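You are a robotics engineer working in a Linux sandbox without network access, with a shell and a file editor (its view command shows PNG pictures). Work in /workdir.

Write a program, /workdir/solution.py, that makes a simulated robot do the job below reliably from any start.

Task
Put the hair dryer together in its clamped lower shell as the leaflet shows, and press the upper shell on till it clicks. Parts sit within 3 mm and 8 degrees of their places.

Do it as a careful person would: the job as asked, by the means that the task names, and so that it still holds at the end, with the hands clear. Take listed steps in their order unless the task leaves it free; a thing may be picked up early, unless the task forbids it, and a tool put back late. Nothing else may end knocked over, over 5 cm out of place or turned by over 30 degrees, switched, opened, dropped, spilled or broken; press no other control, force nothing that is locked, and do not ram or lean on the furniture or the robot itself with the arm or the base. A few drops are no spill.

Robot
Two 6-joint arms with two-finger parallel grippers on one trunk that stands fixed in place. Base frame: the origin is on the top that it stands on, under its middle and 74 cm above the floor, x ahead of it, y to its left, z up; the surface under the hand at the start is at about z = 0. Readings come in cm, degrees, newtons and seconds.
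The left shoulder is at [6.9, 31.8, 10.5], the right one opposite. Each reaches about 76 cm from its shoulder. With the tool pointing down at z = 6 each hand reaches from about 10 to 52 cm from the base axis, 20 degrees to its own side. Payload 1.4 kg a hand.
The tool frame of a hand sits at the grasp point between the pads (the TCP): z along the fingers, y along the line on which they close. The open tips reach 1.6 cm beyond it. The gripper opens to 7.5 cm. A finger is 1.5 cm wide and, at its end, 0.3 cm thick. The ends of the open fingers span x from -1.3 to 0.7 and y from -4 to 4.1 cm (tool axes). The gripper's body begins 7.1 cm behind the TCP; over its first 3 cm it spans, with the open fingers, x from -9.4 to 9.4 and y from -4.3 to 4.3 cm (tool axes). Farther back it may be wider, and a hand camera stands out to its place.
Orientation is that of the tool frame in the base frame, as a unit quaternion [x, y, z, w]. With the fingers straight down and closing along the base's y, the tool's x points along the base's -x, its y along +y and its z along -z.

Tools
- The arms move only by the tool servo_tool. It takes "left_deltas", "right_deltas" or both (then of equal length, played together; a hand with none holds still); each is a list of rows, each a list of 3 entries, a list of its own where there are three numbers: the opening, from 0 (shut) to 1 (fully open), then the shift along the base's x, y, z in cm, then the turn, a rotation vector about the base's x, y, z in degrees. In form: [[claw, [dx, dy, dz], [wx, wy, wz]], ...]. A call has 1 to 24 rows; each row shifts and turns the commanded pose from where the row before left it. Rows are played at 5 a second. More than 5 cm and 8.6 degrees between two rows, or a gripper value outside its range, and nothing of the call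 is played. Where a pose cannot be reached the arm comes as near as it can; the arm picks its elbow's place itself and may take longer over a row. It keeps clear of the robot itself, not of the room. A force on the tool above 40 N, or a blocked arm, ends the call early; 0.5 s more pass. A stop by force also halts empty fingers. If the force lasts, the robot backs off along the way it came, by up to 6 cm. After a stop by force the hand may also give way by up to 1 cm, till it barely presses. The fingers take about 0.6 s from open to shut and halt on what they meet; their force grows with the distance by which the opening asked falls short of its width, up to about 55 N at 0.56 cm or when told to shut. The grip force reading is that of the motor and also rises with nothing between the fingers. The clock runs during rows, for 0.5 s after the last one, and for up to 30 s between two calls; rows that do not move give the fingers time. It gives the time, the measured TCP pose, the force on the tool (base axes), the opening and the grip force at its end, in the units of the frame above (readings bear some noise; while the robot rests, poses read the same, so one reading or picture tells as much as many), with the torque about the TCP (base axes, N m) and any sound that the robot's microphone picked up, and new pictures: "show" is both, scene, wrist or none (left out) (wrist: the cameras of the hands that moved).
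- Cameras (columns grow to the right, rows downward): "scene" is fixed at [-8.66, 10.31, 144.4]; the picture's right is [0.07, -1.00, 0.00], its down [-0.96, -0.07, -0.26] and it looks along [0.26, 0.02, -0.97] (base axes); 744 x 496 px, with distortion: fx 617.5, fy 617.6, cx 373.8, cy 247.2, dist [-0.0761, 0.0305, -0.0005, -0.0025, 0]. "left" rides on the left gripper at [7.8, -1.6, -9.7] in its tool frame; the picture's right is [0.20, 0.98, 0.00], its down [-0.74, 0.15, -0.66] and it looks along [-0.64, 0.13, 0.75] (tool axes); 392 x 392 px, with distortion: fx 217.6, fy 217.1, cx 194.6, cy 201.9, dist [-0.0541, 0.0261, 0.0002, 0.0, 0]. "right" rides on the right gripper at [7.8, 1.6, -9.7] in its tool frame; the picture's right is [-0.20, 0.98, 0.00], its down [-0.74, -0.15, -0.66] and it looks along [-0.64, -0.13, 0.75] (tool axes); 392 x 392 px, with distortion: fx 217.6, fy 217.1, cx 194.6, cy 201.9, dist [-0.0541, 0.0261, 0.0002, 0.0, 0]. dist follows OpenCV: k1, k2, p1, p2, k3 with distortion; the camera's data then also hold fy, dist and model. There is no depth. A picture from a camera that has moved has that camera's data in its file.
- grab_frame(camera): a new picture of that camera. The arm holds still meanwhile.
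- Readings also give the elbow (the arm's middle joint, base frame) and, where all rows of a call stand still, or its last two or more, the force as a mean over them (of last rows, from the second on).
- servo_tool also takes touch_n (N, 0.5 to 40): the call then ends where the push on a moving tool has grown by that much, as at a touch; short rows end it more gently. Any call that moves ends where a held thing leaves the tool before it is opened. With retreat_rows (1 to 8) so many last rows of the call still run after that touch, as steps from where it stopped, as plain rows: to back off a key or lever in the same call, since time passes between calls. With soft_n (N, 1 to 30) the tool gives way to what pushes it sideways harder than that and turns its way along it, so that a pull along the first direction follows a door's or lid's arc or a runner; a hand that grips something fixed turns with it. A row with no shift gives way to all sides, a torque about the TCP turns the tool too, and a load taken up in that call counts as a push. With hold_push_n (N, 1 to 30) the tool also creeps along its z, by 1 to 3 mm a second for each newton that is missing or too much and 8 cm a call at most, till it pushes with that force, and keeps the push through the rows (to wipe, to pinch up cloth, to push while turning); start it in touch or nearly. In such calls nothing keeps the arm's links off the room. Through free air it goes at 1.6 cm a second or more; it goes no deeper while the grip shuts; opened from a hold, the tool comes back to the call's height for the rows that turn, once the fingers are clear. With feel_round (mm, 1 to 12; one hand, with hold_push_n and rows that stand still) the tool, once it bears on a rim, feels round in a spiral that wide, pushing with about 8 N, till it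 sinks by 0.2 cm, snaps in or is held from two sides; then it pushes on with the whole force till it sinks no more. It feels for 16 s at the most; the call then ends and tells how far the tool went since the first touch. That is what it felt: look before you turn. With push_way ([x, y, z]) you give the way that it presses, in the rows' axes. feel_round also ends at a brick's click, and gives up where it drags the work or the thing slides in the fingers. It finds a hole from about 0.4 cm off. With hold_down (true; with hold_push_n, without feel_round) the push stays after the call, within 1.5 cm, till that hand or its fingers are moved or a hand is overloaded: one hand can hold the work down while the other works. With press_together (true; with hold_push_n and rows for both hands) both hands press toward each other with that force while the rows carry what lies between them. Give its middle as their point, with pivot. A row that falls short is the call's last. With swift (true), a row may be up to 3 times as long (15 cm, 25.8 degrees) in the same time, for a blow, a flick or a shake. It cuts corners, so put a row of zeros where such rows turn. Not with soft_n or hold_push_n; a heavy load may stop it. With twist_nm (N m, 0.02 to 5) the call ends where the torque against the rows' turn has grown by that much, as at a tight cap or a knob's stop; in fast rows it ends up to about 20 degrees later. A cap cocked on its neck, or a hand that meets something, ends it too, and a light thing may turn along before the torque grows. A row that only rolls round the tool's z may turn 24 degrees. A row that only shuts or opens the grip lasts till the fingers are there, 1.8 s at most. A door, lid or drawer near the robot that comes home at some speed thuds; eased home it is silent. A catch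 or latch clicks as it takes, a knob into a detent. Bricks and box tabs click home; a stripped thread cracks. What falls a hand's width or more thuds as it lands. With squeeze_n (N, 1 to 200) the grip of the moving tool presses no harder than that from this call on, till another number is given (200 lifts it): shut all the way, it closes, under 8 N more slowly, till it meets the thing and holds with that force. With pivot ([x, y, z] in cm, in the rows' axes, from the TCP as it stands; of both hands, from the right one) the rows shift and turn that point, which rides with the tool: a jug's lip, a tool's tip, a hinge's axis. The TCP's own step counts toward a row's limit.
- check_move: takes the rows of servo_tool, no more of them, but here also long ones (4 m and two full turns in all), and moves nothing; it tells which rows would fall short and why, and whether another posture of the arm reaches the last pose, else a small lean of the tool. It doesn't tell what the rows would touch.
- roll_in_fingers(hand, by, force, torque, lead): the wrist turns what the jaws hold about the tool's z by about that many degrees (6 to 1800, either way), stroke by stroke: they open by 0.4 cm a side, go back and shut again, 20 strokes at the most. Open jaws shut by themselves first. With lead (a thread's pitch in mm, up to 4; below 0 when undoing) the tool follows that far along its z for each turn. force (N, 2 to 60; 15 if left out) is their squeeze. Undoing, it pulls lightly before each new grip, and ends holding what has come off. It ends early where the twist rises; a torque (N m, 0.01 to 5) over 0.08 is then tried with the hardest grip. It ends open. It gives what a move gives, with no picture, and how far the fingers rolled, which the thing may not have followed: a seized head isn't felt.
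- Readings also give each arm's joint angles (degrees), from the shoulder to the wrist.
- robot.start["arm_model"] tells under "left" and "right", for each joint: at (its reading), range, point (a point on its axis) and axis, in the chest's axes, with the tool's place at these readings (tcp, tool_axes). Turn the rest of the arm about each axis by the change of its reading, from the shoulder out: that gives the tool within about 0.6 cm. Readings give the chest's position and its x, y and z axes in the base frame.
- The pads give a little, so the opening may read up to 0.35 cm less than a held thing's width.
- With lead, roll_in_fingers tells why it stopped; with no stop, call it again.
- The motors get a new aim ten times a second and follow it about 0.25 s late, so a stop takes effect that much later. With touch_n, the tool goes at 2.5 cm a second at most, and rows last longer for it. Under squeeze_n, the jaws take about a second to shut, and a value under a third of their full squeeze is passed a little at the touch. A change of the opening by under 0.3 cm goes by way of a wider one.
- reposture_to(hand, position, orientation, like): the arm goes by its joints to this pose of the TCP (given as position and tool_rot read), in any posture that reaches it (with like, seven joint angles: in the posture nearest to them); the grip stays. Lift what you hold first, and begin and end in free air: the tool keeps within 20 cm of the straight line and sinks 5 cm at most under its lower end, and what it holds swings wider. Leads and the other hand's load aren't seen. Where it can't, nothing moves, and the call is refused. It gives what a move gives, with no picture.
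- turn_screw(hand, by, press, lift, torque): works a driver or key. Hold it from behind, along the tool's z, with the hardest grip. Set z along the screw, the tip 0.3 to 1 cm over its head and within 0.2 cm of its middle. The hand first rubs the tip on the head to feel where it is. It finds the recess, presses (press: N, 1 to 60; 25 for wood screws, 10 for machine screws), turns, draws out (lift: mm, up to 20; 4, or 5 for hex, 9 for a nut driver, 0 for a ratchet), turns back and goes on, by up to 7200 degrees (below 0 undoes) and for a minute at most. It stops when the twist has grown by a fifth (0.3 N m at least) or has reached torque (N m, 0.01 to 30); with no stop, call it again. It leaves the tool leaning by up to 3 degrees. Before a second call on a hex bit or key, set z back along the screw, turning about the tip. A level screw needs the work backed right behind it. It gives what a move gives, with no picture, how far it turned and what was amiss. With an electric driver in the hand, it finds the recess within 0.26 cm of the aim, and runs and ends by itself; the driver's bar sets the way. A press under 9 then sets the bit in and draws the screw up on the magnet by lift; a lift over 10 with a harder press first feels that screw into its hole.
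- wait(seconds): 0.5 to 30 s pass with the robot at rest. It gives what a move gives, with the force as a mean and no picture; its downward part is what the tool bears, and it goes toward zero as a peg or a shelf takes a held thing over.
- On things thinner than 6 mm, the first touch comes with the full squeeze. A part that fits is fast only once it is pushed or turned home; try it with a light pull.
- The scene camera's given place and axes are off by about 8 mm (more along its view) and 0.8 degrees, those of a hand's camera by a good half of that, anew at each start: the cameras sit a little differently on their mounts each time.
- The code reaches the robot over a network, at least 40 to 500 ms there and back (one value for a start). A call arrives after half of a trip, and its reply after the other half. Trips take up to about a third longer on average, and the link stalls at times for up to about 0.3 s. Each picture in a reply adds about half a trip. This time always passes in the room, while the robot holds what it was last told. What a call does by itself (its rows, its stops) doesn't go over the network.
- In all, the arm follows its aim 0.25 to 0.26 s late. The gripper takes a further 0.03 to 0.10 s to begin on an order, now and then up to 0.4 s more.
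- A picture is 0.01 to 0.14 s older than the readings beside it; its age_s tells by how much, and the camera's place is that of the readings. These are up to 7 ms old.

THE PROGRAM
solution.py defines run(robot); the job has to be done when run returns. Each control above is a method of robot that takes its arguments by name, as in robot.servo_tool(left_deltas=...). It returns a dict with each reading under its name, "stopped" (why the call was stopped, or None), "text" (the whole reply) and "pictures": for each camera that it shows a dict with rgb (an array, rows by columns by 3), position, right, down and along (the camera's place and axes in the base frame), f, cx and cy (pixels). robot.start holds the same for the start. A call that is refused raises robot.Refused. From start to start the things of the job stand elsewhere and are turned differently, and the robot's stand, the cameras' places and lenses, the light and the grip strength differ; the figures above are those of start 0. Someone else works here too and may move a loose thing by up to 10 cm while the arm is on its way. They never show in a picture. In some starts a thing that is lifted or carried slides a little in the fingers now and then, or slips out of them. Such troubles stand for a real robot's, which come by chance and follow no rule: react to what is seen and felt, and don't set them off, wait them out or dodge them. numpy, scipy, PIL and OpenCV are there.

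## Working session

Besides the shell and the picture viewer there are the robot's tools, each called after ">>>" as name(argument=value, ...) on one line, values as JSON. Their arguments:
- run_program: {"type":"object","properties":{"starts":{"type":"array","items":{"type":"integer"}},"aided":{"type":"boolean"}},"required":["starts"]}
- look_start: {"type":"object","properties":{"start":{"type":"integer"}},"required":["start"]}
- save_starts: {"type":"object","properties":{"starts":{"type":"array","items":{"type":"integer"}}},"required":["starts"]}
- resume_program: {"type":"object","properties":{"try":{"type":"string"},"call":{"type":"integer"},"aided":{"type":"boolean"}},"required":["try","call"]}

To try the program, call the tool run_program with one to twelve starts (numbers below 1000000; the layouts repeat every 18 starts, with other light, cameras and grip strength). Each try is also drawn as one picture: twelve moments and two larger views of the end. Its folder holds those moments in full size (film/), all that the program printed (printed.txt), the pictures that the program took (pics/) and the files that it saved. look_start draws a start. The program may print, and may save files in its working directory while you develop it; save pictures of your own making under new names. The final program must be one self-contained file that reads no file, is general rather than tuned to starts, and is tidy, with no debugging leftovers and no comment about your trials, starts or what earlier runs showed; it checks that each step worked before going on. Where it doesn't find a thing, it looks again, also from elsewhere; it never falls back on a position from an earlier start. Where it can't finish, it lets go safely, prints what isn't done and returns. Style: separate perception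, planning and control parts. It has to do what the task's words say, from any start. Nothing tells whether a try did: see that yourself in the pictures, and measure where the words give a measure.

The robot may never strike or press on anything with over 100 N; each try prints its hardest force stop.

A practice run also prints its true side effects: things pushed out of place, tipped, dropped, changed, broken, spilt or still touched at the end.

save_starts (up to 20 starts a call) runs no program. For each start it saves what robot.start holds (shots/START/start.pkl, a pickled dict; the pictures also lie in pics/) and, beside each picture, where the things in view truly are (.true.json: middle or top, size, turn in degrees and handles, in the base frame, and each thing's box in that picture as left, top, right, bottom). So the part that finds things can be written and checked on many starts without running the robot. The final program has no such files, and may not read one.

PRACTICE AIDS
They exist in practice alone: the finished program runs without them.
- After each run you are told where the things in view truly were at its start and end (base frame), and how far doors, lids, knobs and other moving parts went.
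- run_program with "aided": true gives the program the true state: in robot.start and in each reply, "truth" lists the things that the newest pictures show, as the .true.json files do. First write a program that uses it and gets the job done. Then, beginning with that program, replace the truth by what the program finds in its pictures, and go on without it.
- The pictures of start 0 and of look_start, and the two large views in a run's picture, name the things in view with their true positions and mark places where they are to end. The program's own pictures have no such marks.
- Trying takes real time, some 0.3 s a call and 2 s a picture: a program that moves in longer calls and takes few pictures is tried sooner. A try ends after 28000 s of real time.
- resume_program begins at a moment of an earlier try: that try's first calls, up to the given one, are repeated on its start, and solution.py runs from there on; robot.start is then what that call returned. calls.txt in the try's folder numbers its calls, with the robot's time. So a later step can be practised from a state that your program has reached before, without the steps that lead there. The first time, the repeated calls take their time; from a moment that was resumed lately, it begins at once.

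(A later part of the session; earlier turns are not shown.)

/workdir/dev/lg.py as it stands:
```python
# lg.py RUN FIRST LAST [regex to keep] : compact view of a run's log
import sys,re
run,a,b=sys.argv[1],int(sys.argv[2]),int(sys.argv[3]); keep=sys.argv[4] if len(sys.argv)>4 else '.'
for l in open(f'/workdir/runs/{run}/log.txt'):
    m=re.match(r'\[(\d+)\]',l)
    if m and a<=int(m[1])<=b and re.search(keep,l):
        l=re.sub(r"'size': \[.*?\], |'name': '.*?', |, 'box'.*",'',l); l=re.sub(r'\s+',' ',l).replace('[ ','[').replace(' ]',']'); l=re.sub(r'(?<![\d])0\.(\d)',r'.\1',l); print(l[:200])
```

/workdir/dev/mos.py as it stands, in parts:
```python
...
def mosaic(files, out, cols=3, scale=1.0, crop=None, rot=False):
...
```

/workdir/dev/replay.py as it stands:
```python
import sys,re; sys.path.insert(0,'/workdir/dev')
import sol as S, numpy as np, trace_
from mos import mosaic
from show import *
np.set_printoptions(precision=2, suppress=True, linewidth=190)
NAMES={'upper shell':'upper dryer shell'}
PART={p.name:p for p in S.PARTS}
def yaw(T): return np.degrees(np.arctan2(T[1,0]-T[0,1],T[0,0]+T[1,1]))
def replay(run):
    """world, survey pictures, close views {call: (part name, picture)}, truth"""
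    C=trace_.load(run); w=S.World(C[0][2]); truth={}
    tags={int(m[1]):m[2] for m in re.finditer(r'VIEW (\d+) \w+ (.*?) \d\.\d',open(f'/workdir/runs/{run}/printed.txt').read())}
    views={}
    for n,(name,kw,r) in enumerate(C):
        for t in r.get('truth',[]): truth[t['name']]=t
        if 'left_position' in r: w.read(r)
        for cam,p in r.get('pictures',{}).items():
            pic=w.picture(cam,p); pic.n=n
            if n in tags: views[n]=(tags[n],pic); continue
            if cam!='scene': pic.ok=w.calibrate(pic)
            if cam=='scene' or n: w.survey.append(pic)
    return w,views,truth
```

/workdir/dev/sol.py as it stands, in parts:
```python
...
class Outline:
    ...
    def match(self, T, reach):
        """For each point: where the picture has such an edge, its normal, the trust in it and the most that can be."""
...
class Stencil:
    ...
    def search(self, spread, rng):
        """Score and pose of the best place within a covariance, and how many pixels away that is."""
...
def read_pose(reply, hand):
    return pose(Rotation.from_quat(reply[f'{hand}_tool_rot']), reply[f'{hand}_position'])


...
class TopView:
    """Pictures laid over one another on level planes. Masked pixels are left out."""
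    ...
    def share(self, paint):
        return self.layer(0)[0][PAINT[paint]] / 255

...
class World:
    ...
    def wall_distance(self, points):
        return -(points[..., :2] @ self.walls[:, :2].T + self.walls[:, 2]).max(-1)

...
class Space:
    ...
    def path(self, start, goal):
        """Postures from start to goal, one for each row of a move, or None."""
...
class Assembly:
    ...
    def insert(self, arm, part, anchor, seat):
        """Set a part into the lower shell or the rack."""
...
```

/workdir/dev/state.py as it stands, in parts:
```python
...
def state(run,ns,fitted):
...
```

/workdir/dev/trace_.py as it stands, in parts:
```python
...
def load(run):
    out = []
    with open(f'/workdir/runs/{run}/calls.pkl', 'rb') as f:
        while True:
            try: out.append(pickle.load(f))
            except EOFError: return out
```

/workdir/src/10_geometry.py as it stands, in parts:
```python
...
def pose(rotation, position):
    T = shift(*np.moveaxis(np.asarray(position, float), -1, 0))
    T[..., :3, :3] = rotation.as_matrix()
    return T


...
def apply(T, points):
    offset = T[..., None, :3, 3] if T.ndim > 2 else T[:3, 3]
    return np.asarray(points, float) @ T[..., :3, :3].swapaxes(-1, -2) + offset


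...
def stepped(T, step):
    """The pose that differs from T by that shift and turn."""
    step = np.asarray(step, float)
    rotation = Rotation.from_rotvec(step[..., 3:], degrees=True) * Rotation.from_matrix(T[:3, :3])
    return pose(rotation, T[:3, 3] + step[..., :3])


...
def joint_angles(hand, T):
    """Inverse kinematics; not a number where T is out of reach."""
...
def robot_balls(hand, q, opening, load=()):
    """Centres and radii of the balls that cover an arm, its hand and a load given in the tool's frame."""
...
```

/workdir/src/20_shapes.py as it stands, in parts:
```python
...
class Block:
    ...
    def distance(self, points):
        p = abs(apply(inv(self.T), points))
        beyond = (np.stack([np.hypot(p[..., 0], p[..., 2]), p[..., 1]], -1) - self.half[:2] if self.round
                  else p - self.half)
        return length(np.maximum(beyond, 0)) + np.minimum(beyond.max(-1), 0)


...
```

```bash
cd /workdir && python dev/lg.py 017_start16 60 84 | cut -c1-220 | tail -50; grep -n "^ *8[01]\b" runs/017_start16/calls.txt | cut -c1-400
```

```text
[60] lower [.09 -.03 .76 -.36 -.32 .19] F [3.2 .1 6.5] o 5.34 
[61] wriggle [-.14 .01 .15 .1 .46 -.06] F [-.4 -.4 -.4] o 5.34 
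[62] lower [-.04 .01 .07 .2 .23 .01] F [3.1 -.7 4.4] o 5.34 
[63] lower [-.03 .03 .04 .2 .15 .01] F [2.6 -.4 7.2] o 5.34 
[64] lower [-.03 .03 .03 .2 .14 .01] F [3.6 -.4 9.3] o 5.34 
[65] lower [-.04 .05 -.03 .03 -.15 -.04] F [2.9 -1. 8.2] o 5.34 
[66] lower [-.06 .04 -.05 -.1 -.59 -.11] F [2.7 -.5 10.9] o 5.34 
[68] opening left 5.90 -> 5.91 grip .1 
[70] track 70 lower shell q.90 c.85 e.63 n1337 d[-.11 -0. -.08 .06 .23 -.03] 
[70] track 70 rack q1.06 c.97 e.78 n480 d[-.04 .01 .05 .03 .06 .05] 
[70] track 70 heater coil q.76 c.71 e.29 n440 d[.05 -.08 -.07 .08 .69 -.3] at [35.86 21.86 5.15] y-2 err [.36 -.74 -.05] y-2 (t2) 
[70] FIND heater coil t None 
[72] track 72 lower shell q.83 c.82 e.57 n1027 d[.02 .01 0. .03 -.04 -.06] 
[72] track 72 rack q1.06 c.96 e.79 n509 d[-.02 -.01 -.01 -.02 .05 .04] 
[72] recognise heater coil [72] q.00 14s 
[74] track 74 lower shell q.85 c.81 e.60 n783 d[-.03 -.02 0. -.04 .02 .03] 
[74] track 74 rack q1.04 c.93 e.78 n380 d[.04 0. -.03 -0. -.05 -.08] 
[74] track 74 heater coil q.76 c.75 e.28 n566 d[-.1 -.02 -.05 -.64 2.74 -1.34] at [35.81 21.28 5.05] y0 err [.31 -1.32 -.15] y0 (t2) 
[74] recognise heater coil [72, 74] q.74 at [35.81 21.28 5.05] y0 err [.31 -1.32 -.15] y0 (t2) 16s 
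[76] track 76 lower shell q.78 c.85 e.49 n631 d[-.1 .06 -.15 .18 .15 -.09] 
[76] track 76 rack q1.18 c.96 e.97 n170 d[0. .04 .04 .07 -.06 .06] 
[76] track 74 heater coil q.82 c.79 e.30 n496 d[-.01 .01 .03 .18 .21 -.45] at [35.68 20.82 5.33] y-71 err [.18 -1.78 .13] y-71 (t2) 
[76] recognise heater coil [72, 74, 76] q.62 at [35.68 20.82 5.33] y-71 err [.18 -1.78 .13] y-71 (t2) 25s 
[78] track 78 lower shell q.82 c.83 e.55 n1346 d[-.06 .05 .08 -.02 .02 -.1] 
[78] track 78 rack q.92 c.90 e.64 n253 d[.01 -.01 -.1 -.17 -0. -0.] 
[78] recognise heater coil [72, 74, 76, 78] q.00 37s 
[80] recognise heater coil [80] q.00 8s 
[81] SETBACK stopped in row 18 (right hand): the force on the tool passed its limit at 40 N (the readings are from after the stop); the commanded pose is now the measured one 
[81] RECOVER t 270.2 
[83] FIND heater coil t 273.1 
80:80 256.8 s grab_frame
81:81 270.2 s servo_tool
```

```bash
cd /workdir && python dev/lg.py 017_start16 0 60 "heater|ROUTE|recog" | cut -c1-200 | tail -40; cat > tmp/c81.py <<'E'
import sys; sys.path.insert(0,'/workdir/dev')
from state import *
C=trace_.load('017_start16')
for n in (77,79,81,82):
    name,kw,r=C[n]; print(n,name,[ (k,len(v)) for k,v in kw.items() if 'deltas' in k]); print(r['text'][:900])
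E
python tmp/c81.py
```

```text
[19] recognise upper shell [19, 16, 13, 10, 8, 5, 3] q1.03 at [34.96 -21.08 2.47] y-2 err [-.14 -.58 .27] y-2 (t0) 2s 
[19] recognise cool-air button [19, 16, 13, 10, 8, 5, 3] q1.12 at [18.46 -27.86 1.55] y60 err [-.44 -.26 -.05] y-1 (t0) 1s 
[19] recognise heat switch [19, 16, 13, 10, 8, 5, 3] q.94 at [22.93 2.62 1.55] y67 err [.23 -.38 -.05] y-2 (t0) 2s 
[19] recognise speed switch [19, 16, 13, 10, 8, 5, 3] q1.03 at [21.61 -39.02 1.54] y49 err [-1.49 -.72 -.06] y-1 (t0) 1s 
[19] recognise capacitor [19, 16, 13, 10, 8, 5, 3] q.88 at [41. 3.76 1.05] y61 err [.2 -.94 -.05] y-1 (t0) 2s 
[19] recognise cord sleeve [19, 16, 13, 10, 8, 5, 3] q1.00 at [13.89 -34.52 1.2] y-99 err [-1.21 -.22 -0.] y-3 (t0) 1s 
[19] recognise fan motor [19, 16, 13, 10, 8, 5, 3] q1.07 at [17.82 48.26 3.6] y90 err [1.32 -.34 -0.] y-1 (t0) 1s 
[19] track 8 heater coil q.85 c.69 e.38 n417 d[.1 .08 -.14 -.98 .18 -1.28] at [23.91 23.26 3.16] y-43 err [.41 -.54 -.04] y-1 (t0) 
[19] recognise heater coil [19, 16, 13, 10, 8, 5, 3] q.87 at [23.91 23.26 3.16] y-43 err [.41 -.54 -.04] y-1 (t0) 5s 
[19] FIND heater coil t None 
[22] recognise heater coil [22] q.87 at [23.83 23.37 3.32] y-42 err [.33 -.43 .12] y-0 (t0) 7s 
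[24] track 22 heater coil q.84 c.59 e.43 n660 d[-.05 -.16 -.04 .21 -1.21 .02] at [23.59 23.43 3.35] y-43 err [.09 -.37 .15] y-1 (t0) 
[24] recognise heater coil [22, 24] q.94 at [23.59 23.43 3.35] y-43 err [.09 -.37 .15] y-1 (t0) 8s 
[24] ROUTE heater coil left lean0 w5.4 to [36. 22.] .1 (0s) 
[24] PICK left heater coil t None 
[27] track 27 heater coil q.76 c.62 e.34 n478 d[.14 0. .04 -.41 -.64 .01] at [23.67 23.43 3.38] y-43 err [.17 -.37 .18] y-1 (t0) 
[31] track 31 heater coil q.70 c.59 e.30 n523 d[.01 -.01 -.01 -.33 -.21 -.02] at [23.69 23.42 3.36] y-43 err [.19 -.38 .16] y-1 (t0) 
[35] track 35 heater coil q.65 c.58 e.27 n587 d[-.01 .01 .03 -1.12 -.88 .16] at [23.7 23.4 6.16] y-44 err [.3 -.4 .16] y-2 (t1) loc [-.05 .01 -.19 .2 -1.82 -.15] 
[35] ROUTE heater coil left lean2 w5.4 to [36. 22.] .1 (0s) 
[35] INSERT left heater coil lower shell t None 
[37] track 37 heater coil q.67 c.65 e.25 n586 d[-.01 -.01 .01 -.1 -.13 -.06] at [35.98 21.87 8.87] y-2 err [.28 -.73 .07] y-2 (t0) loc [-.03 .01 -.2 .3 -1.98 -.1] 
[45] track 45 heater coil q.71 c.70 e.26 n586 d[-0. -0. 0. -.06 -.04 -.06] at [35.88 21.93 7.23] y-2 err [.28 -.67 .13] y-2 (t1) loc [-.03 .01 -.2 .35 -2.05 -.04] 
77 servo_tool [('left_deltas', 21)]
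t: 223.5
left_position: [32.65, 15.6, 12.63]
left_tool_rot: [-0.304, 0.932, 0.128, 0.15]
left_force: [-0.3, 0.9, -0.9]
left_torque: [-0.03, 0.02, -0.01]
left_opening: 7.49
left_grasp_force: 0.0
left_joint angles: [33.3, 10.7, 0.0, 92.0, 78.2, 112.7, 69.7]
left_elbow: [11.92, 26.29, 36.61]
right_position: [34.11, -29.87, 38.12]
right_tool_rot: [-0.027, 0.826, -0.013, 0.563]
right_force: [-0.2, 0.3, -0.5]
right_torque: [-0.01, -0.02, 0.02]
right_opening: 5.01
right_grasp_force: 0.0
right_joint angles: [1.0, -29.1, 0.0, 89.1, 51.5, 90.4, -3.0]
right_elbow: [-4.75, -30.25, 33.74]
left joints allow a turn about the tool's z of: [200.0, -40.0]
chest position: [0.0, 0.01, 10.51]
chest axes: [[1.0, 0.0, 0.0], [0.0, 1.0, 0.0], [0.0, 0.0, 1.0]]
79 servo_tool [('left_deltas', 12)]
t: 256.7
left_position: [32.93, 30.67, 36.04]
left_tool_rot: [0.03, 0.849, 0.015, 0.527]
left_force: [0.1, -1.2, -1.9]
left_torque: [0.0, 0.02, 0.06]
left_opening: 7.49
left_grasp_force: 0.1
left_joint angles: [-2.0, -29.7, 0.0, 90.4, 55.7, 87.8, -4.7]
left_elbow: [-5.18, 29.74, 33.37]
right_position: [34.11, -29.86, 38.14]
right_tool_rot: [-0.027, 0.826, -0.013, 0.563]
right_force: [0.0, -0.4, 0.1]
right_torque: [-0.01, -0.01, -0.02]
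right_opening: 5.01
right_grasp_force: 0.2
right_joint angles: [1.0, -29.1, 0.0, 89.1, 51.5, 90.4, -3.0]
right_elbow: [-4.75, -30.25, 33.74]
left joints allow a turn about the tool's z of: [120.0, -130.0]
chest position: [0.0, 0.01, 10.51]
chest axes: [[1.0, 0.0, 0.0], [0.0, 1.0, 0.0], [0.0, 0.0, 1.0]]
81 servo_tool [('right_deltas', 19)]
t: 270.2
left_position: [32.93, 30.68, 36.12]
left_tool_rot: [0.03, 0.849, 0.015, 0.528]
left_force: [0.3, -0.9, -0.4]
left_torque: [-0.02, 0.01, 0.02]
left_opening: 7.49
left_grasp_force: 0.0
left_joint angles: [-2.0, -29.7, 0.0, 90.3, 55.7, 87.9, -4.7]
left_elbow: [-5.18, 29.74, 33.37]
right_position: [63.49, -13.45, 15.26]
right_tool_rot: [0.279, 0.885, 0.283, 0.242]
right_force: [3.1, -0.4, -0.3]
right_torque: [0.04, 0.0, -0.03]
right_opening: 7.48
right_grasp_force: 0.1
right_joint angles: [8.6, 50.3, 0.0, 38.2, 50.2, 74.1, 49.6]
right_elbow: [28.14, -26.44, 27.24]
right joints allow a turn about the tool's z of: [60.0, -40.0]
chest position: [0.0, 0.01, 10.51]
chest axes: [[1.0, 0.0, 0.0], [0.0, 1.0, 0.0], [0.0, 0.0, 1.0]]
stops so far: 1, the hardest at 40 N
stopped in row 18 (right hand): the force on the tool passed its limit at 40 N (the readings are from after the stop); the c
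82 servo_tool [('left_deltas', 4)]
t: 271.6
left_position: [32.93, 30.68, 36.12]
left_tool_rot: [0.03, 0.849, 0.015, 0.528]
left_force: [-0.3, 0.6, -0.4]
left_mean force: [0.07, -0.01, 0.01]
left_torque: [0.01, 0.04, 0.02]
left_opening: 7.49
left_grasp_force: 0.0
left_joint angles: [-2.0, -29.7, 0.0, 90.3, 55.7, 87.8, -4.7]
left_elbow: [-5.18, 29.74, 33.37]
right_position: [63.5, -13.46, 15.28]
right_tool_rot: [0.279, 0.885, 0.283, 0.243]
right_force: [2.9, 0.2, 1.1]
right_mean force: [2.61, 0.21, 0.08]
right_torque: [0.02, 0.06, -0.02]
right_opening: 7.48
right_grasp_force: 0.1
right_joint angles: [8.6, 50.3, 0.0, 38.2, 50.2, 74.1, 49.7]
right_elbow: [28.14, -26.44, 27.24]
left joints allow a turn about the tool's z of: [120.0, -130.0]
chest position: [0.0, 0.01, 10.51]
chest axes: [[1.0, 0.0, 0.0], [0.0, 1.0, 0.0], [0.0, 0.0, 1.0]]
stops so far: 1, the hardest at 40 N
```

```bash
cd /workdir && rm -f tmp/a.png; cat tmp/v3.py; ls runs/017_start16 runs/017_start16/film | head -40; python dev/lg.py 017_start16 81 120 | cut -c1-180 | head -30; cat > tmp/c81.py <<'E'
import sys; sys.path.insert(0,'/workdir/dev')
from state import *
C=trace_.load('017_start16')
print(C[81][2]['text'][-400:])
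print([ (n,list(r.get('pictures',{}))) for n,(a,b,r) in enumerate(C) if 76<n<100 and r.get('pictures')])
for t in C[80][2]['truth']: print(t['name'],t['centre'],t['size'],t['yaw'])
E
python tmp/c81.py
```

```text
# v3.py RUN:n ... : pictures of several runs
import sys; sys.path.insert(0,'dev')
from replay import *
ims=[]
for a in sys.argv[1:]:
    run,ns=a.split(':'); C=trace_.load(run)
    for n in map(int,ns.split(',')):
        for cam,d in C[n][2].get('pictures',{}).items(): ims.append(label(cv2.resize(d['rgb'],(400,400)),f'{run[4:]} {n}'))
mosaic(ims,'/workdir/tmp/a.png',cols=min(4,len(ims)))
runs/017_start16:
calls.pkl
calls.txt
film
film.png
log.txt
pics
printed.txt
solution.py
tracks.pkl

runs/017_start16/film:
00_0s.png
01_37s.png
02_87s.png
03_142s.png
04_257s.png
05_347s.png
06_433s.png
07_619s.png
08_869s.png
09_1069s.png
10_1151s.png
11_1344s.png
[81] SETBACK stopped in row 18 (right hand): the force on the tool passed its limit at 40 N (the readings are from after the stop); the commanded pose is now the measured one 
[81] RECOVER t 270.2 
[83] FIND heater coil t 273.1 
[85] recognise heater coil [85] q.00 9s 
[89] recognise heater coil [89] q.00 9s 
[92] recognise heater coil [89, 92] q.00 12s 
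[92] SURVEY t None 
[95] track 95 lower shell q.87 c.79 e.65 n774 d[-.13 -.1 -0. -.07 .11 -.16] 
[95] track 95 leaflet q.76 c.58 e.38 n762 d[-0. .03 .08 -.02 -.04 .1] 
[106] track 106 leaflet q.73 c.54 e.38 n522 d[-.1 .44 1.35 .27 -1.45 -.37] 
[111] recognise heater coil [95, 97, 100, 103, 106, 109, 111] q.00 26s 
[114] recognise heater coil [114] q.00 22s 
[116] recognise heater coil [114, 116] q.00 26s 
[118] recognise heater coil [118] q.00 24s 
.6]
right_elbow: [28.14, -26.44, 27.24]
right joints allow a turn about the tool's z of: [60.0, -40.0]
chest position: [0.0, 0.01, 10.51]
chest axes: [[1.0, 0.0, 0.0], [0.0, 1.0, 0.0], [0.0, 0.0, 1.0]]
stops so far: 1, the hardest at 40 N
stopped in row 18 (right hand): the force on the tool passed its limit at 40 N (the readings are from after the stop); the commanded pose is now the measured one
[(78, ['left']), (80, ['scene']), (85, ['scene']), (89, ['right']), (92, ['right']), (95, ['left']), (97, ['left'])]
nozzle grille [26.5, 34.0, 3.0] [0.4, 5.2, 5.2] -90.0
lint filter [27.5, 39.0, 4.1] [0.4, 7.2, 7.2] -90.0
intake grille [27.5, 44.0, 4.1] [0.4, 7.2, 7.2] -90.0
heater coil [35.5, 22.6, 5.2] [5.4, 5.2, 5.2] -90.0
fan motor [16.5, 48.6, 3.6] [5.4, 7.2, 7.2] 1.0
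cool-air button [18.9, -27.6, 1.6] [2.2, 1.4, 3.1] 151.0
heat switch [22.7, 3.0, 1.6] [2.2, 1.4, 3.1] -21.0
speed switch [23.1, -38.3, 1.6] [2.2, 1.4, 3.1] 140.0
capacitor [40.8, 4.7, 1.1] [1.8, 1.1, 2.1] -28.0
cord sleeve [15.1, -34.3, 1.2] [2.2, 4.6, 2.4] 174.0
upper dryer shell [35.1, -20.5, 2.2] [17.4, 20.5, 3.9] -90.0
leaflet [56.8, 11.8, 13.3] [42.0, 19.3, 26.5] -87.0
```

```bash
cd /workdir && python tmp/v3.py 017_start16:80,85,89,92 && python - <<'E'
import sys; sys.path.insert(0,'/workdir/dev')
from state import *
C=trace_.load('017_start16')
mosaic([C[80][2]['pictures']['scene']['rgb'],C[85][2]['pictures']['scene']['rgb']],'/workdir/tmp/a.png',cols=2)
w,p,tr=state('017_start16',(80,),[])
print([t.name for t in w.known]); 
if S.LEAFLET in w.known: T=w.pose(S.LEAFLET); print(T)
E
```

```text
['lower shell', 'rack', 'nozzle grille', 'lint filter', 'intake grille', 'leaflet']
[[ 1.   -0.03  0.   48.52]
 [ 0.03  1.   -0.   11.2 ]
 [-0.    0.    1.    0.01]
 [ 0.    0.    0.    1.  ]]
```

View /workdir/tmp/a.png

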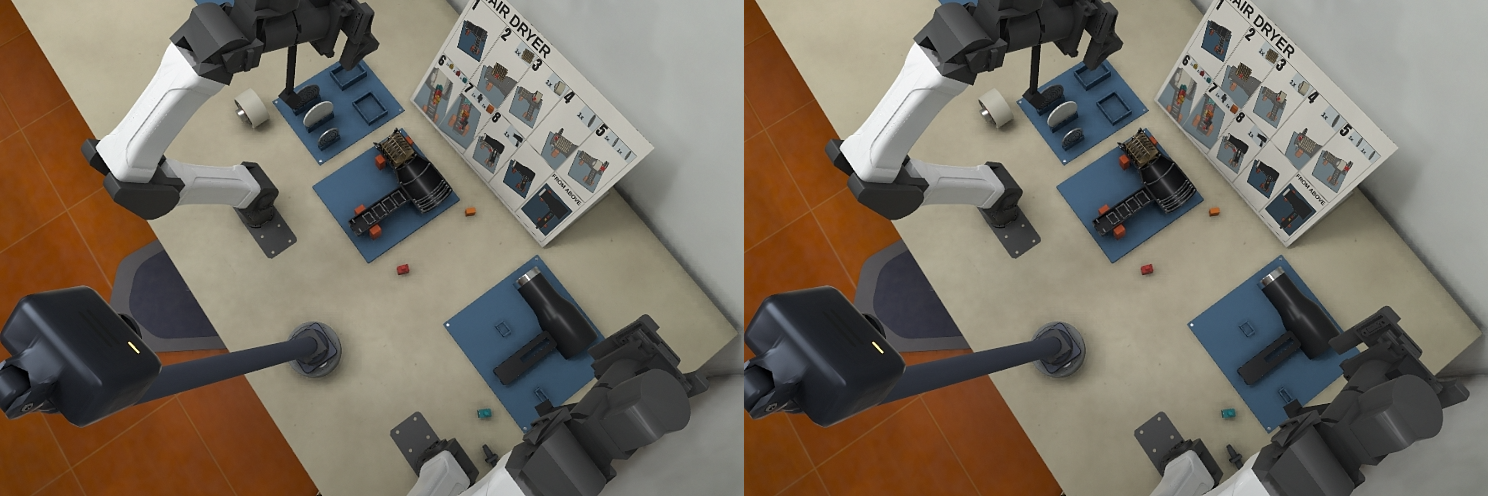

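```bash
cd /workdir && rm -f tmp/a.png; cat > tmp/c81.py <<'E'
import sys; sys.path.insert(0,'/workdir/dev')
from state import *
C=trace_.load('017_start16')
w,p,tr=state('017_start16',(80,),[])
T=S.read_pose(C[80][2] if 'right_position' in C[80][2] else C[79][2],'right')
for k,row in enumerate(C[81][1]['right_deltas']):
    T=S.stepped(T,np.r_[row[1],row[2]]); q=S.joint_angles('right',T)
    c,r=S.robot_balls('right',q,7.5); d=w.wall_distance(c)-r
    if k>12: print(k+1,T[:3,3],q,'wall',d.min(),c[d.argmin()],'maxx',(c[:,0]+r).max())
print(w.walls)
t=w.overview.share('table'); im=(np.clip(t,0,1)*255).astype(np.uint8); im=np.dstack([im]*3); 
d=w.wall_distance(S.TopView.CELLS); im[abs(d)<.3]=(255,0,0); im[abs(w.inland)<.3]=(0,255,0)
for x in range(0,100,10): im[int((x+16)*2),::4]=(0,128,255)
for y in range(-60,90,10): im[::4,int((y+70)*2)]=(0,128,255)
cv2.imwrite('/workdir/tmp/a.png',cv2.resize(im[::-1,::-1,::-1],None,fx=3,fy=3,interpolation=cv2.INTER_NEAREST))
E
python tmp/c81.py
```

```text
14 [ 61.14 -15.63  20.76] [  7.73  39.36 -44.62 -40.08  13.65 -42.61] wall 5.758084405857625 [ 64.47 -18.58  31.61] maxx 65.45931546585638
15 [ 62.34 -14.52  18.38] [  8.23  44.24 -47.74 -40.21  14.63 -45.9 ] wall 4.11480354869513 [ 66.13 -18.02  28.91] maxx 67.12066516891244
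16 [ 63.37 -13.42  15.88] [  8.72  49.11 -50.86 -40.33  15.62 -49.2 ] wall 2.653766417076193 [ 67.61 -17.45  26.04] maxx 68.59974628367063
17 [ 64.23 -12.35  13.28] [  9.21  53.99 -53.98 -40.45  16.61 -52.5 ] wall 1.3875747204727935 [ 68.89 -16.89  23.03] maxx 69.88379022750587
18 [ 64.22 -12.35  12.58] [  9.21  53.13 -50.77 -42.81  16.61 -52.5 ] wall 1.3956324476769402 [ 68.89 -16.9   22.34] maxx 69.87568762845211
19 [ 64.22 -12.35  12.58] [  9.21  53.13 -50.77 -42.81  16.61 -52.5 ] wall 1.3956324476769402 [ 68.89 -16.9   22.34] maxx 69.87568762845211
[[  -1.      0.    -35.  ]
 [  -0.9     0.44  -48.08]
 [   0.      1.    -89.5 ]
 [  -0.17   -0.99  -43.32]
 [  -0.16   -0.99  -43.4 ]
 [   0.09   -1.    -52.01]
 [   1.     -0.01  -71.58]
 [   1.     -0.03  -71.76]
 [   0.71   -0.71  -80.96]
 [   0.95   -0.32  -80.16]
 [   1.     -0.    -72.  ]
 [   0.71    0.71 -100.76]
 [   0.86    0.51  -94.41]
 [   0.45    0.89 -100.4 ]
 [   0.2     0.98  -92.68]
 [  -0.     -1.    -48.  ]
 [   0.04   -1.    -49.01]
 [   0.95    0.32  -87.12]
 [   0.99    0.15  -79.01]]
```

View /workdir/tmp/a.png

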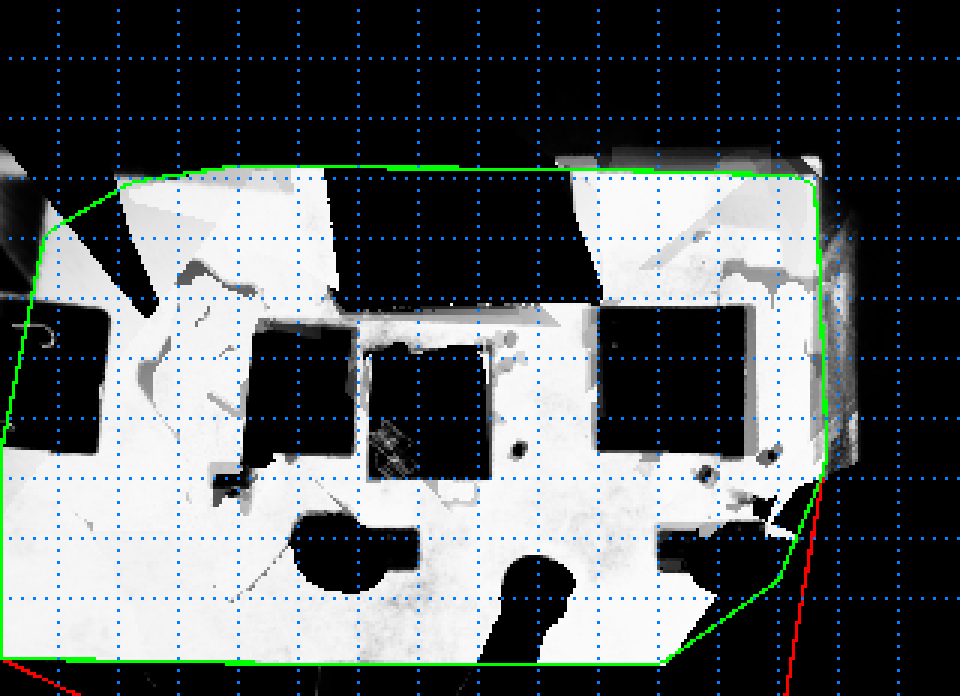

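```bash
cd /workdir && rm -f tmp/a.png; python tmp/v3.py 017_start16:89,92,114,116,118; cat > tmp/c81.py <<'E'
import sys; sys.path.insert(0,'/workdir/dev')
from state import *
C=trace_.load('017_start16')
w,p,tr=state('017_start16',(80,),[])
T=S.read_pose(C[79][2],'right'); L=w.pose(S.LEAFLET)
for k,row in enumerate(C[81][1]['right_deltas']):
    T=S.stepped(T,np.r_[row[1],row[2]]); q=S.joint_angles('right',T)
    c,r=S.robot_balls('right',q,7.5); P=S.apply(S.inv(L),c); i=(P[:,1]+r).argmax()
    if k>14: print(k+1,P[i],r[i],[ (b.distance(P)-r).min().round(2) for b in S.LEAFLET.blocks])
print(C[82][2]['right_position'],C[83][2]['right_position'])
E
python tmp/c81.py; tail -8 runs/017_start16/printed.txt | cut -c1-300
```

```text
16 [  1.92 -21.87  22.22] 2.4 [np.float64(1.47), np.float64(9.21), np.float64(2.91)]
17 [  3.23 -20.86  20.36] 2.4 [np.float64(1.26), np.float64(6.44), np.float64(2.19)]
18 [  3.22 -20.86  19.67] 2.4 [np.float64(1.35), np.float64(5.97), np.float64(1.79)]
19 [  3.22 -20.86  19.67] 2.4 [np.float64(1.35), np.float64(5.97), np.float64(1.79)]
[63.5, -13.46, 15.28] [63.5, -13.45, 15.29]
   [81] STOPPED stopped in row 18 (right hand): the force on the tool passed its limit at 40 N (the readings are from after the stop); the commanded pose is now the measured one
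heater coil: stopped in row 18 (right hand): the force on the tool passed its limit at 40 N (the readings are from after the stop); the commanded pose is now the measured one
heater coil: the heater coil was not found
heater coil: the heater coil was not found
heater coil: the heater coil was not found
heater coil: the heater coil was not found
Not done: the heater coil could not be fitted. Parts that are not in their places: heater coil, fan motor, nozzle grille, lint filter, intake grille, cool-air button, heat switch, speed switch, capacitor, cord sleeve, upper shell.
calls 247 cpu 892 s robot time 1343.8 MB 352
```

View /workdir/tmp/a.png

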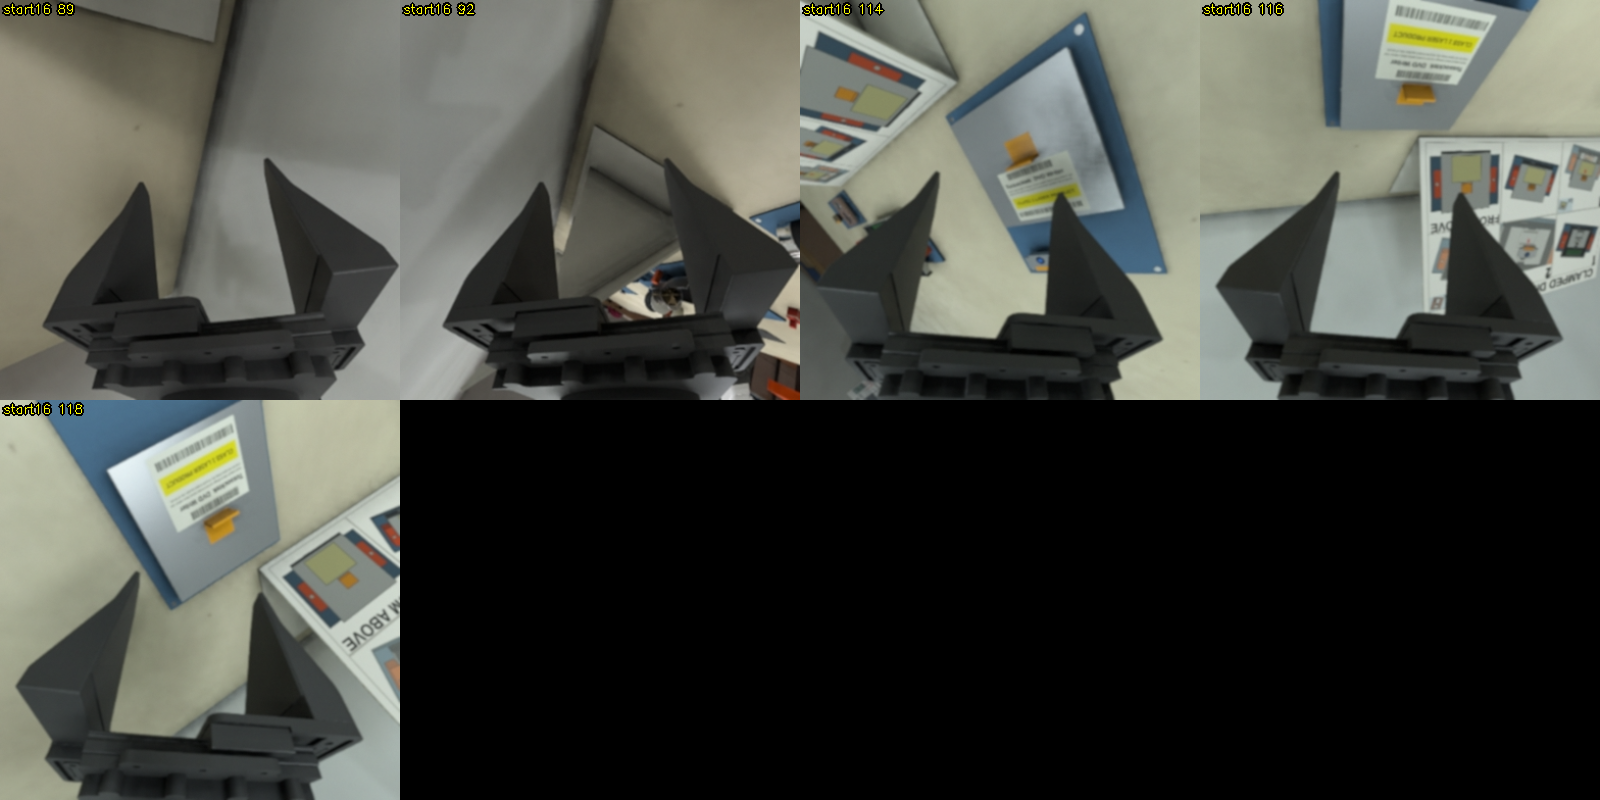

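```bash
cd /workdir && rm -f tmp/a.png; python dev/lg.py 017_start26 24 110 "heater|ROUTE|SETB|PUT|PICK|opening|lower \[" | cut -c1-190 | head -48
```

```text
[24] track 22 heater coil q.89 c.58 e.49 n672 d[.08 .24 .17 .12 -.3 -.48] at [58.81 51.87 2.62] y-51 err [.91 -.63 .02] y3 (t0) 
[24] recognise heater coil [22, 24] q.96 at [58.81 51.87 2.62] y-51 err [.91 -.63 .02] y3 (t0) 2s 
[24] ROUTE heater coil left lean30 w5.2 to [20. 65.] > left lean10 w5.4 to [41. 27.] 9.0 (0s) 
[24] PICK left heater coil t None 
[29] track 29 heater coil q.76 c.54 e.39 n913 d[.03 .19 .07 .33 .05 -.16] at [58.9 51.89 2.63] y-52 err [1. -.61 .03] y2 (t0) 
[32] track 32 heater coil q.82 c.60 e.40 n843 d[-.05 .05 .02 .07 .03 0.] at [58.87 51.92 2.63] y-52 err [.97 -.58 .03] y2 (t0) 
[40] opening left .00 -> 5.12 grip 31.1 
[42] track 42 heater coil q1.00 c.68 e.53 n724 d[.03 .05 .04 -.33 .77 -.55] at [58.91 52.11 6.3] y-52 err [1.11 -.49 .1] y1 (t1) loc [-.17 .02 -0. .12 .77 .58] 
[42] ROUTE heater coil left lean31 w5.2 to [20. 65.] > left lean10 w5.4 to [41. 27.] 2.6 (0s) 
[42] PUT_DOWN left heater coil t None 
[45] track 45 heater coil q.95 c.63 e.52 n732 d[-0. 0. -0. .01 .02 -.14] at [20.1 64.69 6.51] y29 err [.9 -.01 .71] y0 (t3) loc [-.18 .02 0. .17 .76 .7] 
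[54] lower [.06 .03 .75 .09 -.03 -.1] F [1. 2.1 2.4] o 5.12 
[55] lower [.04 .06 .73 .24 .02 -.12] F [1.6 .6 5.1] o 5.12 
[56] lower [-.02 .2 .63 .65 .16 .08] F [.8 .9 5.6] o 5.12 
[57] lower [.04 .19 .59 .98 -.04 .11] F [0. -1.6 7.] o 5.12 
[59] opening left 6.40 -> 6.42 grip .0 
[61] track 61 heater coil q.71 c.60 e.30 n826 d[-.11 .08 .02 .65 -.06 -.25] at [19.93 65.22 2.99] y30 err [1.03 .22 .39] y-0 (t7) 
[61] ROUTE heater coil left lean10 w5.4 to [42. 27.] .1 (0s) 
[61] PICK left heater coil t None 
[66] track 66 heater coil q.72 c.63 e.30 n547 d[-.03 -.58 .04 .22 -.63 .27] at [19.9 64.64 3.02] y30 err [1. -.36 .42] y0 (t7) 
[71] track 71 heater coil q.76 c.64 e.32 n593 d[.01 .07 .16 .33 -.31 -.01] at [19.9 64.66 3.09] y30 err [1. -.34 .49] y0 (t7) 
[77] opening left .00 -> 5.31 grip 33.6 
[79] track 79 heater coil q.64 c.74 e.20 n612 d[.15 .08 -.11 1.32 -2.31 -.02] at [20.06 64.56 5.68] y30 err [1.06 -.04 .48] y0 (t7) loc [0. -.01 .13 .01 -2.5 0.] 
[79] ROUTE heater coil left lean7 w5.4 to [42. 27.] .1 (0s) 
[79] INSERT left heater coil lower shell t None 
[82] track 82 heater coil q.84 c.78 e.32 n607 d[-.01 0. -0. .1 .11 .03] at [41.75 27.06 8.46] y-0 err [1.05 -.54 -.04] y-0 (t3) loc [0. -.01 .13 -.09 -2.48 -.02] 
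[87] track 87 heater coil q.84 c.77 e.33 n606 d[-0. 0. -0. .04 .06 .04] at [41.66 27.03 7.24] y-0 err [1.06 -.47 -.06] y-0 (t2) loc [-0. -.01 .13 -.13 -2.44 -.05] 
[90] lower [.01 -.03 .83 -.11 .11 -.02] F [3.2 -.3 1.3] o 5.31 
[91] lower [.08 -.03 .64 -.1 -.1 -.02] F [3.3 -.2 1.] o 5.31 
[92] lower [.02 .02 .54 -.11 -.1 .09] F [2.1 .2 .6] o 5.31 
[93] lower [-0. .02 .29 -.1 -.09 -.06] F [.3 -.3 .5] o 5.31 
[94] lower [.03 .02 .08 -.1 -.06 -.06] F [2.7 -.8 .1] o 5.31 
[95] lower [-.03 .01 -.04 -.1 -.07 -.05] F [2.4 -.7 3.] o 5.31 
[96] lower [-.03 .01 -.06 -.1 -.07 -.05] F [4.3 -.8 4.9] o 5.31 
[97] lower [-.05 .01 -.07 -.1 -.3 -.04] F [3. .3 6.8] o 5.31 
[98] lower [-.04 .04 -.08 -.11 -.41 .08] F [3.3 -.1 7.5] o 5.31 
[100] opening left 5.90 -> 5.94 grip .1 
[102] track 102 heater coil q.80 c.71 e.33 n478 d[-.02 -.03 0. .58 -1.3 -.21] at [41.43 27.02 5.1] y-1 err [.93 -.58 0.] y-1 (t3) 
[102] FIND heater coil t None 
[104] recognise heater coil [104] q.92 at [41.38 27.05 5.16] y2 err [.88 -.55 .06] y2 (t3) 16s 
[106] track 106 heater coil q.91 c.61 e.49 n571 d[.08 -.16 .3 -1.5 -5. -2.45] at [41.43 26.22 5.22] y0 err [.93 -1.38 .12] y0 (t3) 
[106] recognise heater coil [104, 106] q.78 at [41.43 26.22 5.22] y0 err [.93 -1.38 .12] y0 (t3) 10s 
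[108] track 106 heater coil q.68 c.57 e.30 n547 d[-.03 -.11 .17 -.41 -1.53 -.97] at [41.25 26.42 5.03] y3 err [.75 -1.18 -.07] y3 (t3) 
[108] recognise heater coil [104, 106, 108] q.65 at [41.25 26.42 5.03] y3 err [.75 -1.18 -.07] y3 (t3) 29s 
[108] IN PLACE? heater coil False [-.22 -.77 -.11] [.81 6.98] truth {'centre': [40.5, 27.6, 5.1], 'yaw': -90.0, 'tilt': 3, 'foot_top_z': [2.4, 7.9]} 
[108] ROUTE heater coil left lean10 w5.4 to [41. 27.] .4 (0s) 
[108] PICK left heater coil t None 
```

```bash
cd /workdir && python dev/lg.py 017_start27 100 330 "nozzle|SETB" | cut -c1-200 | head -30; echo; python dev/lg.py 017_start30 40 140 "heater|SETB" | cut -c1-200 | head -24
```

```text
[117] ROUTE nozzle grille left lean0 w.4 to [29. 11.] .9 (0s) 
[117] PICK left nozzle grille t None 
[123] track 123 nozzle grille q.89 c.70 e.75 n51 d[-.05 .04 -.01 .01 .44 .41] at [20.8 1.53 2.95] y90 err [-.2 .03 -.05] y-0 (t0) 
[128] track 128 nozzle grille q.83 c.67 e.68 n56 d[.02 0. -0. -.01 .17 -.02] at [20.81 1.53 2.97] y90 err [-.19 .03 -.03] y-0 (t0) 
[134] track 134 nozzle grille q.93 c.75 e.77 n49 d[.02 -.18 .04 -1.77 -.16 .15] at [20.75 1.76 5.69] y90 err [-.25 -.04 .09] y-0 (t2) loc [-.15 .01 -.24 -.16 -1.84 -.12] 
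[134] ROUTE nozzle grille left lean2 w.4 to [29. 10.] .4 (0s) 
[134] INSERT left nozzle grille lower shell t None 
[136] track 136 nozzle grille q.82 c.65 e.69 n49 d[-.01 -.01 .01 -.08 .12 -.07] at [28.33 10.09 8.7] y89 err [-.07 -.11 -0.] y0 (t2) loc [-.15 0. -.25 -.06 -1.93 -.05] 
[141] track 141 nozzle grille q.85 c.67 e.71 n40 d[0. -0. .01 -.04 -.02 .04] at [28.6 10.47 7.58] y90 err [-0. -.13 -.02] y-0 (t2) loc [-.15 .01 -.26 -.08 -1.97 -.08] 
[163] track 163 nozzle grille FAIL at [28.81 10.27 5.1] y89 err [.11 -.23 0.] y-1 (t4) 
[163] FIND nozzle grille t None 
[165] recognise nozzle grille [165] q.97 at [28.11 10.28 4.9] y92 err [-.59 -.22 -.2] y2 (t4) 1s 
[167] track 167 nozzle grille q.89 c.94 e.57 n40 d[.01 -.05 -.06 .32 .42 .5] at [28.2 10.21 4.85] y90 err [-.5 -.29 -.25] y-0 (t4) 
[167] recognise nozzle grille [165, 167] q.86 at [28.2 10.21 4.85] y90 err [-.5 -.29 -.25] y-0 (t4) 12s 
[167] IN PLACE? nozzle grille False [-.2 .52 -.35] [.62 5.51] truth {'centre': [28.7, 10.5, 5.1], 'yaw': .0, 'tilt': 4, 'foot_top_z': [2.4, 7.9]} 
[167] ROUTE nozzle grille left lean0 w.4 to [29. 10.] 1.4 (1s) 
[167] PICK left nozzle grille t None 
[171] track 171 nozzle grille q.89 c.98 e.54 n46 d[.04 -.01 -0. .49 -.03 .21] at [28.22 10.21 4.85] y90 err [-.48 -.29 -.25] y-0 (t4) 
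[174] track 174 nozzle grille q.83 c.95 e.49 n51 d[-0. -.01 .01 2.71 -.19 .34] at [28.22 10.2 4.86] y90 err [-.48 -.3 -.24] y0 (t4) 
[178] track 178 nozzle grille q.94 c.82 e.72 n57 d[.01 .01 .04 .13 .11 -.2] at [28.63 10.26 7.74] y89 err [-.07 -.14 -.16] y-1 (t7) loc [.14 .02 -.05 .1 .54 .2] 
[178] ROUTE nozzle grille left lean1 w.4 to [29. 10.] .2 (0s) 
[178] INSERT left nozzle grille lower shell t None 
[180] track 180 nozzle grille q.98 c.80 e.81 n54 d[.01 -0. .02 -.01 -.15 .07] at [28.54 10.22 8.71] y89 err [-.06 -.18 -.19] y-1 (t1) loc [.14 .02 -.07 -.06 .53 .14] 
[187] track 187 nozzle grille q1.04 c.78 e.92 n55 d[.01 0. .01 .04 -.12 .1] at [28.69 10.47 7.52] y90 err [-.01 -.23 -.08] y-0 (t0) loc [.15 .02 -.09 -.19 .56 .04] 
[204] track 204 nozzle grille FAIL at [28.78 10.36 5.] y90 err [.08 -.14 -.1] y-0 (t4) 
[204] FIND nozzle grille t None 
[206] recognise nozzle grille [206] q.89 at [28.52 10.47 5.65] y-67 err [-.18 -.03 .55] y23 (t4) 4s 
[208] track 208 nozzle grille q.80 c.86 e.50 n49 d[-.15 .11 .14 3.21 -1.9 1.6] at [28.31 10.44 5.24] y93 err [-.39 -.06 .14] y3 (t4) 
[208] recognise nozzle grille [206, 208] q.85 at [28.31 10.44 5.24] y93 err [-.39 -.06 .14] y3 (t4) 13s 
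[210] track 210 nozzle grille q.96 c.87 e.71 n43 d[.21 -.04 -.18 -1.22 .11 -.48] at [28.49 10.32 4.95] y91 err [-.21 -.18 -.15] y1 (t4) 

[40] track 40 heater coil q1.02 c.79 e.48 n608 d[.01 0. -.01 .14 .4 .1] at [41.27 28.14 8.08] y1 err [.57 .24 -.02] y-0 (t21) loc [-.37 -0. -.37 -.5 .48 .06] 
[45] track 45 heater coil q1.02 c.79 e.48 n594 d[0. 0. 0. .12 .06 .08] at [41.13 27.92 7.09] y1 err [.53 .22 -.01] y-0 (t20) loc [-.38 -0. -.37 -.63 .56 -.01] 
[59] track 59 heater coil q.71 c.66 e.27 n462 d[.06 .02 -.04 2.69 .25 .4] at [41.08 27.8 5.22] y1 err [.58 .2 .12] y1 (t22) 
[59] FIND heater coil t None 
[61] recognise heater coil [61] q.96 at [41.03 27.33 5.19] y4 err [.53 -.27 .09] y4 (t22) 1s 
[63] track 63 heater coil q.74 c.66 e.30 n627 d[-.08 .03 -.1 .25 .64 .3] at [41.1 27.2 5.17] y5 err [.6 -.4 .07] y5 (t22) 
[63] recognise heater coil [61, 63] q.89 at [41.1 27.2 5.17] y5 err [.6 -.4 .07] y5 (t22) 12s 
[63] IN PLACE? heater coil False [.05 -.68 .02] [.68 7.65] truth {'centre': [40.5, 27.6, 5.1], 'yaw': -90.0, 'tilt': 22, 'foot_top_z': [1.8, 8.5]} 
[63] ROUTE heater coil left lean10 w5.4 to [41. 28.] .5 (0s) 
[63] PICK left heater coil t None 
[68] track 68 heater coil q.89 c.71 e.41 n485 d[-0. .05 -.01 -.11 .06 -.01] at [41.1 27.24 5.16] y5 err [.6 -.36 .06] y5 (t22) 
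[71] track 71 heater coil q.92 c.81 e.37 n503 d[.01 0. -.02 -.2 .05 -.03] at [41.14 27.24 5.15] y5 err [.64 -.36 .05] y5 (t21) 
[82] SETBACK the fingers did not close on the heater coil 
[84] FIND heater coil t 199.5 
[86] recognise heater coil [86] q.78 at [41.19 26.64 5.1] y5 err [.69 -1.06 0.] y5 (t22) 9s 
[88] track 86 heater coil q.71 c.71 e.25 n582 d[.05 .1 -.02 .62 .15 -.4] at [41.12 27.09 5.18] y9 err [.62 -.61 .08] y9 (t22) 
[88] recognise heater coil [86, 88] q.72 at [41.12 27.09 5.18] y9 err [.62 -.61 .08] y9 (t22) 10s 
[90] track 86 heater coil q.77 c.75 e.28 n563 d[-.04 -.17 .12 -.94 -.08 -.08] at [41.15 25.99 5.2] y3 err [.65 -1.71 .1] y3 (t22) 
[90] recognise heater coil [86, 88, 90] q.73 at [41.15 25.99 5.2] y3 err [.65 -1.71 .1] y3 (t22) 18s 
[90] IN PLACE? heater coil False [.02 -1.9 .06] [1.9 6.62] truth {'centre': [40.5, 27.7, 5.1], 'yaw': -90.0, 'tilt': 22, 'foot_top_z': [1.7, 8.5]} 
[90] ROUTE heater coil left lean30 w5.4 to [41. 28.] 2.7 (0s) 
[90] PICK left heater coil t None 
[95] track 95 heater coil q.82 c.84 e.29 n495 d[-.03 -.04 -.04 -.09 -.18 .04] at [41.12 25.96 5.17] y3 err [.62 -1.74 .07] y3 (t22) 
[97] track 97 heater coil q.77 c.87 e.24 n517 d[-0. 0. -.01 -0. -.09 .05] at [41.14 25.96 5.15] y3 err [.64 -1.74 .05] y3 (t22) 
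```

```bash
cd /workdir && cat > tmp/q1.py <<'E'
import re,glob,collections,sys
R=collections.defaultdict(list); CI=collections.defaultdict(list)
for f in sorted(glob.glob('runs/01[4567]_*/log.txt')):
    cur=None; rel=False; ci=False
    for l in open(f):
        if m:=re.match(r'\[\d+\] INSERT \w+ (.*?)( lower shell| rack)? t ',l): cur=m[1]; rel=False; ci=False
        elif 'CHECK_INSIDE' in l: ci=True; cur=None
        elif re.match(r'\[\d+\] (PICK|PUT_DOWN|FIND|PRESS|RECOVER)',l): cur=None; ci=False
        elif cur and '] opening' in l: rel=True
        elif m:=re.search(r'track \d+ (.*?) (q[\d.]+|FAIL)(.*?\(t(\d+)\))?',l):
            s=(m[2][1:] if m[2]!='FAIL' else 'F')+('*' if m[4] and int(m[4])>12 and m[1] not in('heater coil','fan motor','nozzle grille','lint filter','intake grille') else '')
            if cur and rel and m[1]==cur: R[cur].append(s); cur=None
            elif ci and m[1] not in('rack','lower shell'): CI[m[1]].append(s)
for D in (R,CI):
    for k,v in D.items(): print(k,' '.join(sorted(x.lstrip('0') for x in v)))
    print()
E
python tmp/q1.py; grep -n "def insert" -A32 tmp/src_016/70_job.py | tail -12;  grep -n "def check_inside" -A16 tmp/src_016/70_job.py
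```

```text
heater coil .69 .85 .86 .86 .87 .89 .93 .93 .94 1.00 1.02 1.04 1.12
fan motor 1.08 1.15 1.21 1.22 1.24 1.25 1.27 1.29 1.41
nozzle grille .87 .90 .95 .95 .96 .96 .97 1.02 1.05
lint filter .64 .94 .96 1.00 1.02 1.07 1.09 1.10 1.15 F
intake grille 1.10 1.11 1.13 1.13 1.15 1.15 1.15 1.16 1.19
cool-air button .88 .95 .98 1.00 1.02 1.04 1.05 1.05 1.06
heat switch .62* .88 .94 .98 .99 1.01 1.03 1.07 1.10
speed switch .75* .94 1.01 1.01 1.06 1.06 1.07 1.10 1.11
capacitor .82 .93 .96 .98 1.02 1.03 1.04 1.06 1.07 F
cord sleeve 1.01 1.01* 1.02 1.02 1.03 1.04 1.08 1.09 1.15

243-        if not ((world.track(picture, part) or world.track(picture, part, self.NUDGED)) and self.in_place(part)):
244-            raise Setback(f'the {part.name} does not sit right')
245-
246-    def press(self, point):
247-        """Press on a point of the upper shell with shut fingers, harder and harder till it clicks."""
248-        world = self.world
249-        hand, T = press_pose(world, point) or (None, None)
250-        if hand is None:
251-            raise Setback('no hand can press there')
252-        arm = self.arm(hand)
253-        arm.travel(self.above(hand, world.pose(LOWER_SHELL) @ T), 0.)
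254-        self.look(arm)
329:    def check_inside(self):
330-        """Look at all that has been fitted. Gives the parts that are not in their places."""
331-        world, doubted = self.world, list(self.fitted)
332-        for part in doubted:
333-            world.belief.loosen(part.name, [.05, .05, .05, 1, 1, 1])
334-        pictures = []
335-        while doubted and len(pictures) < 6:
336-            pictures.append(self.close_look(doubted[0].middle(world.pose(doubted[0])), doubted[0], pictures[-1:]))
337-            shown = [part for part in doubted if world.best_pictures(pictures[-1:], part, world.pose(part))]
338-            good = [part for part in shown if world.track(pictures[-1], part) and self.in_place(part)]
339-            doubted = [part for part in doubted[1:] + doubted[:1] if part not in good]
340-        return [part for part in PARTS if part in doubted]
341-
342-    def close(self):
343-        """Set the upper shell on and press it till it clicks."""
344-        for arm in self.arms.values():
345-            arm.clicked = False
```

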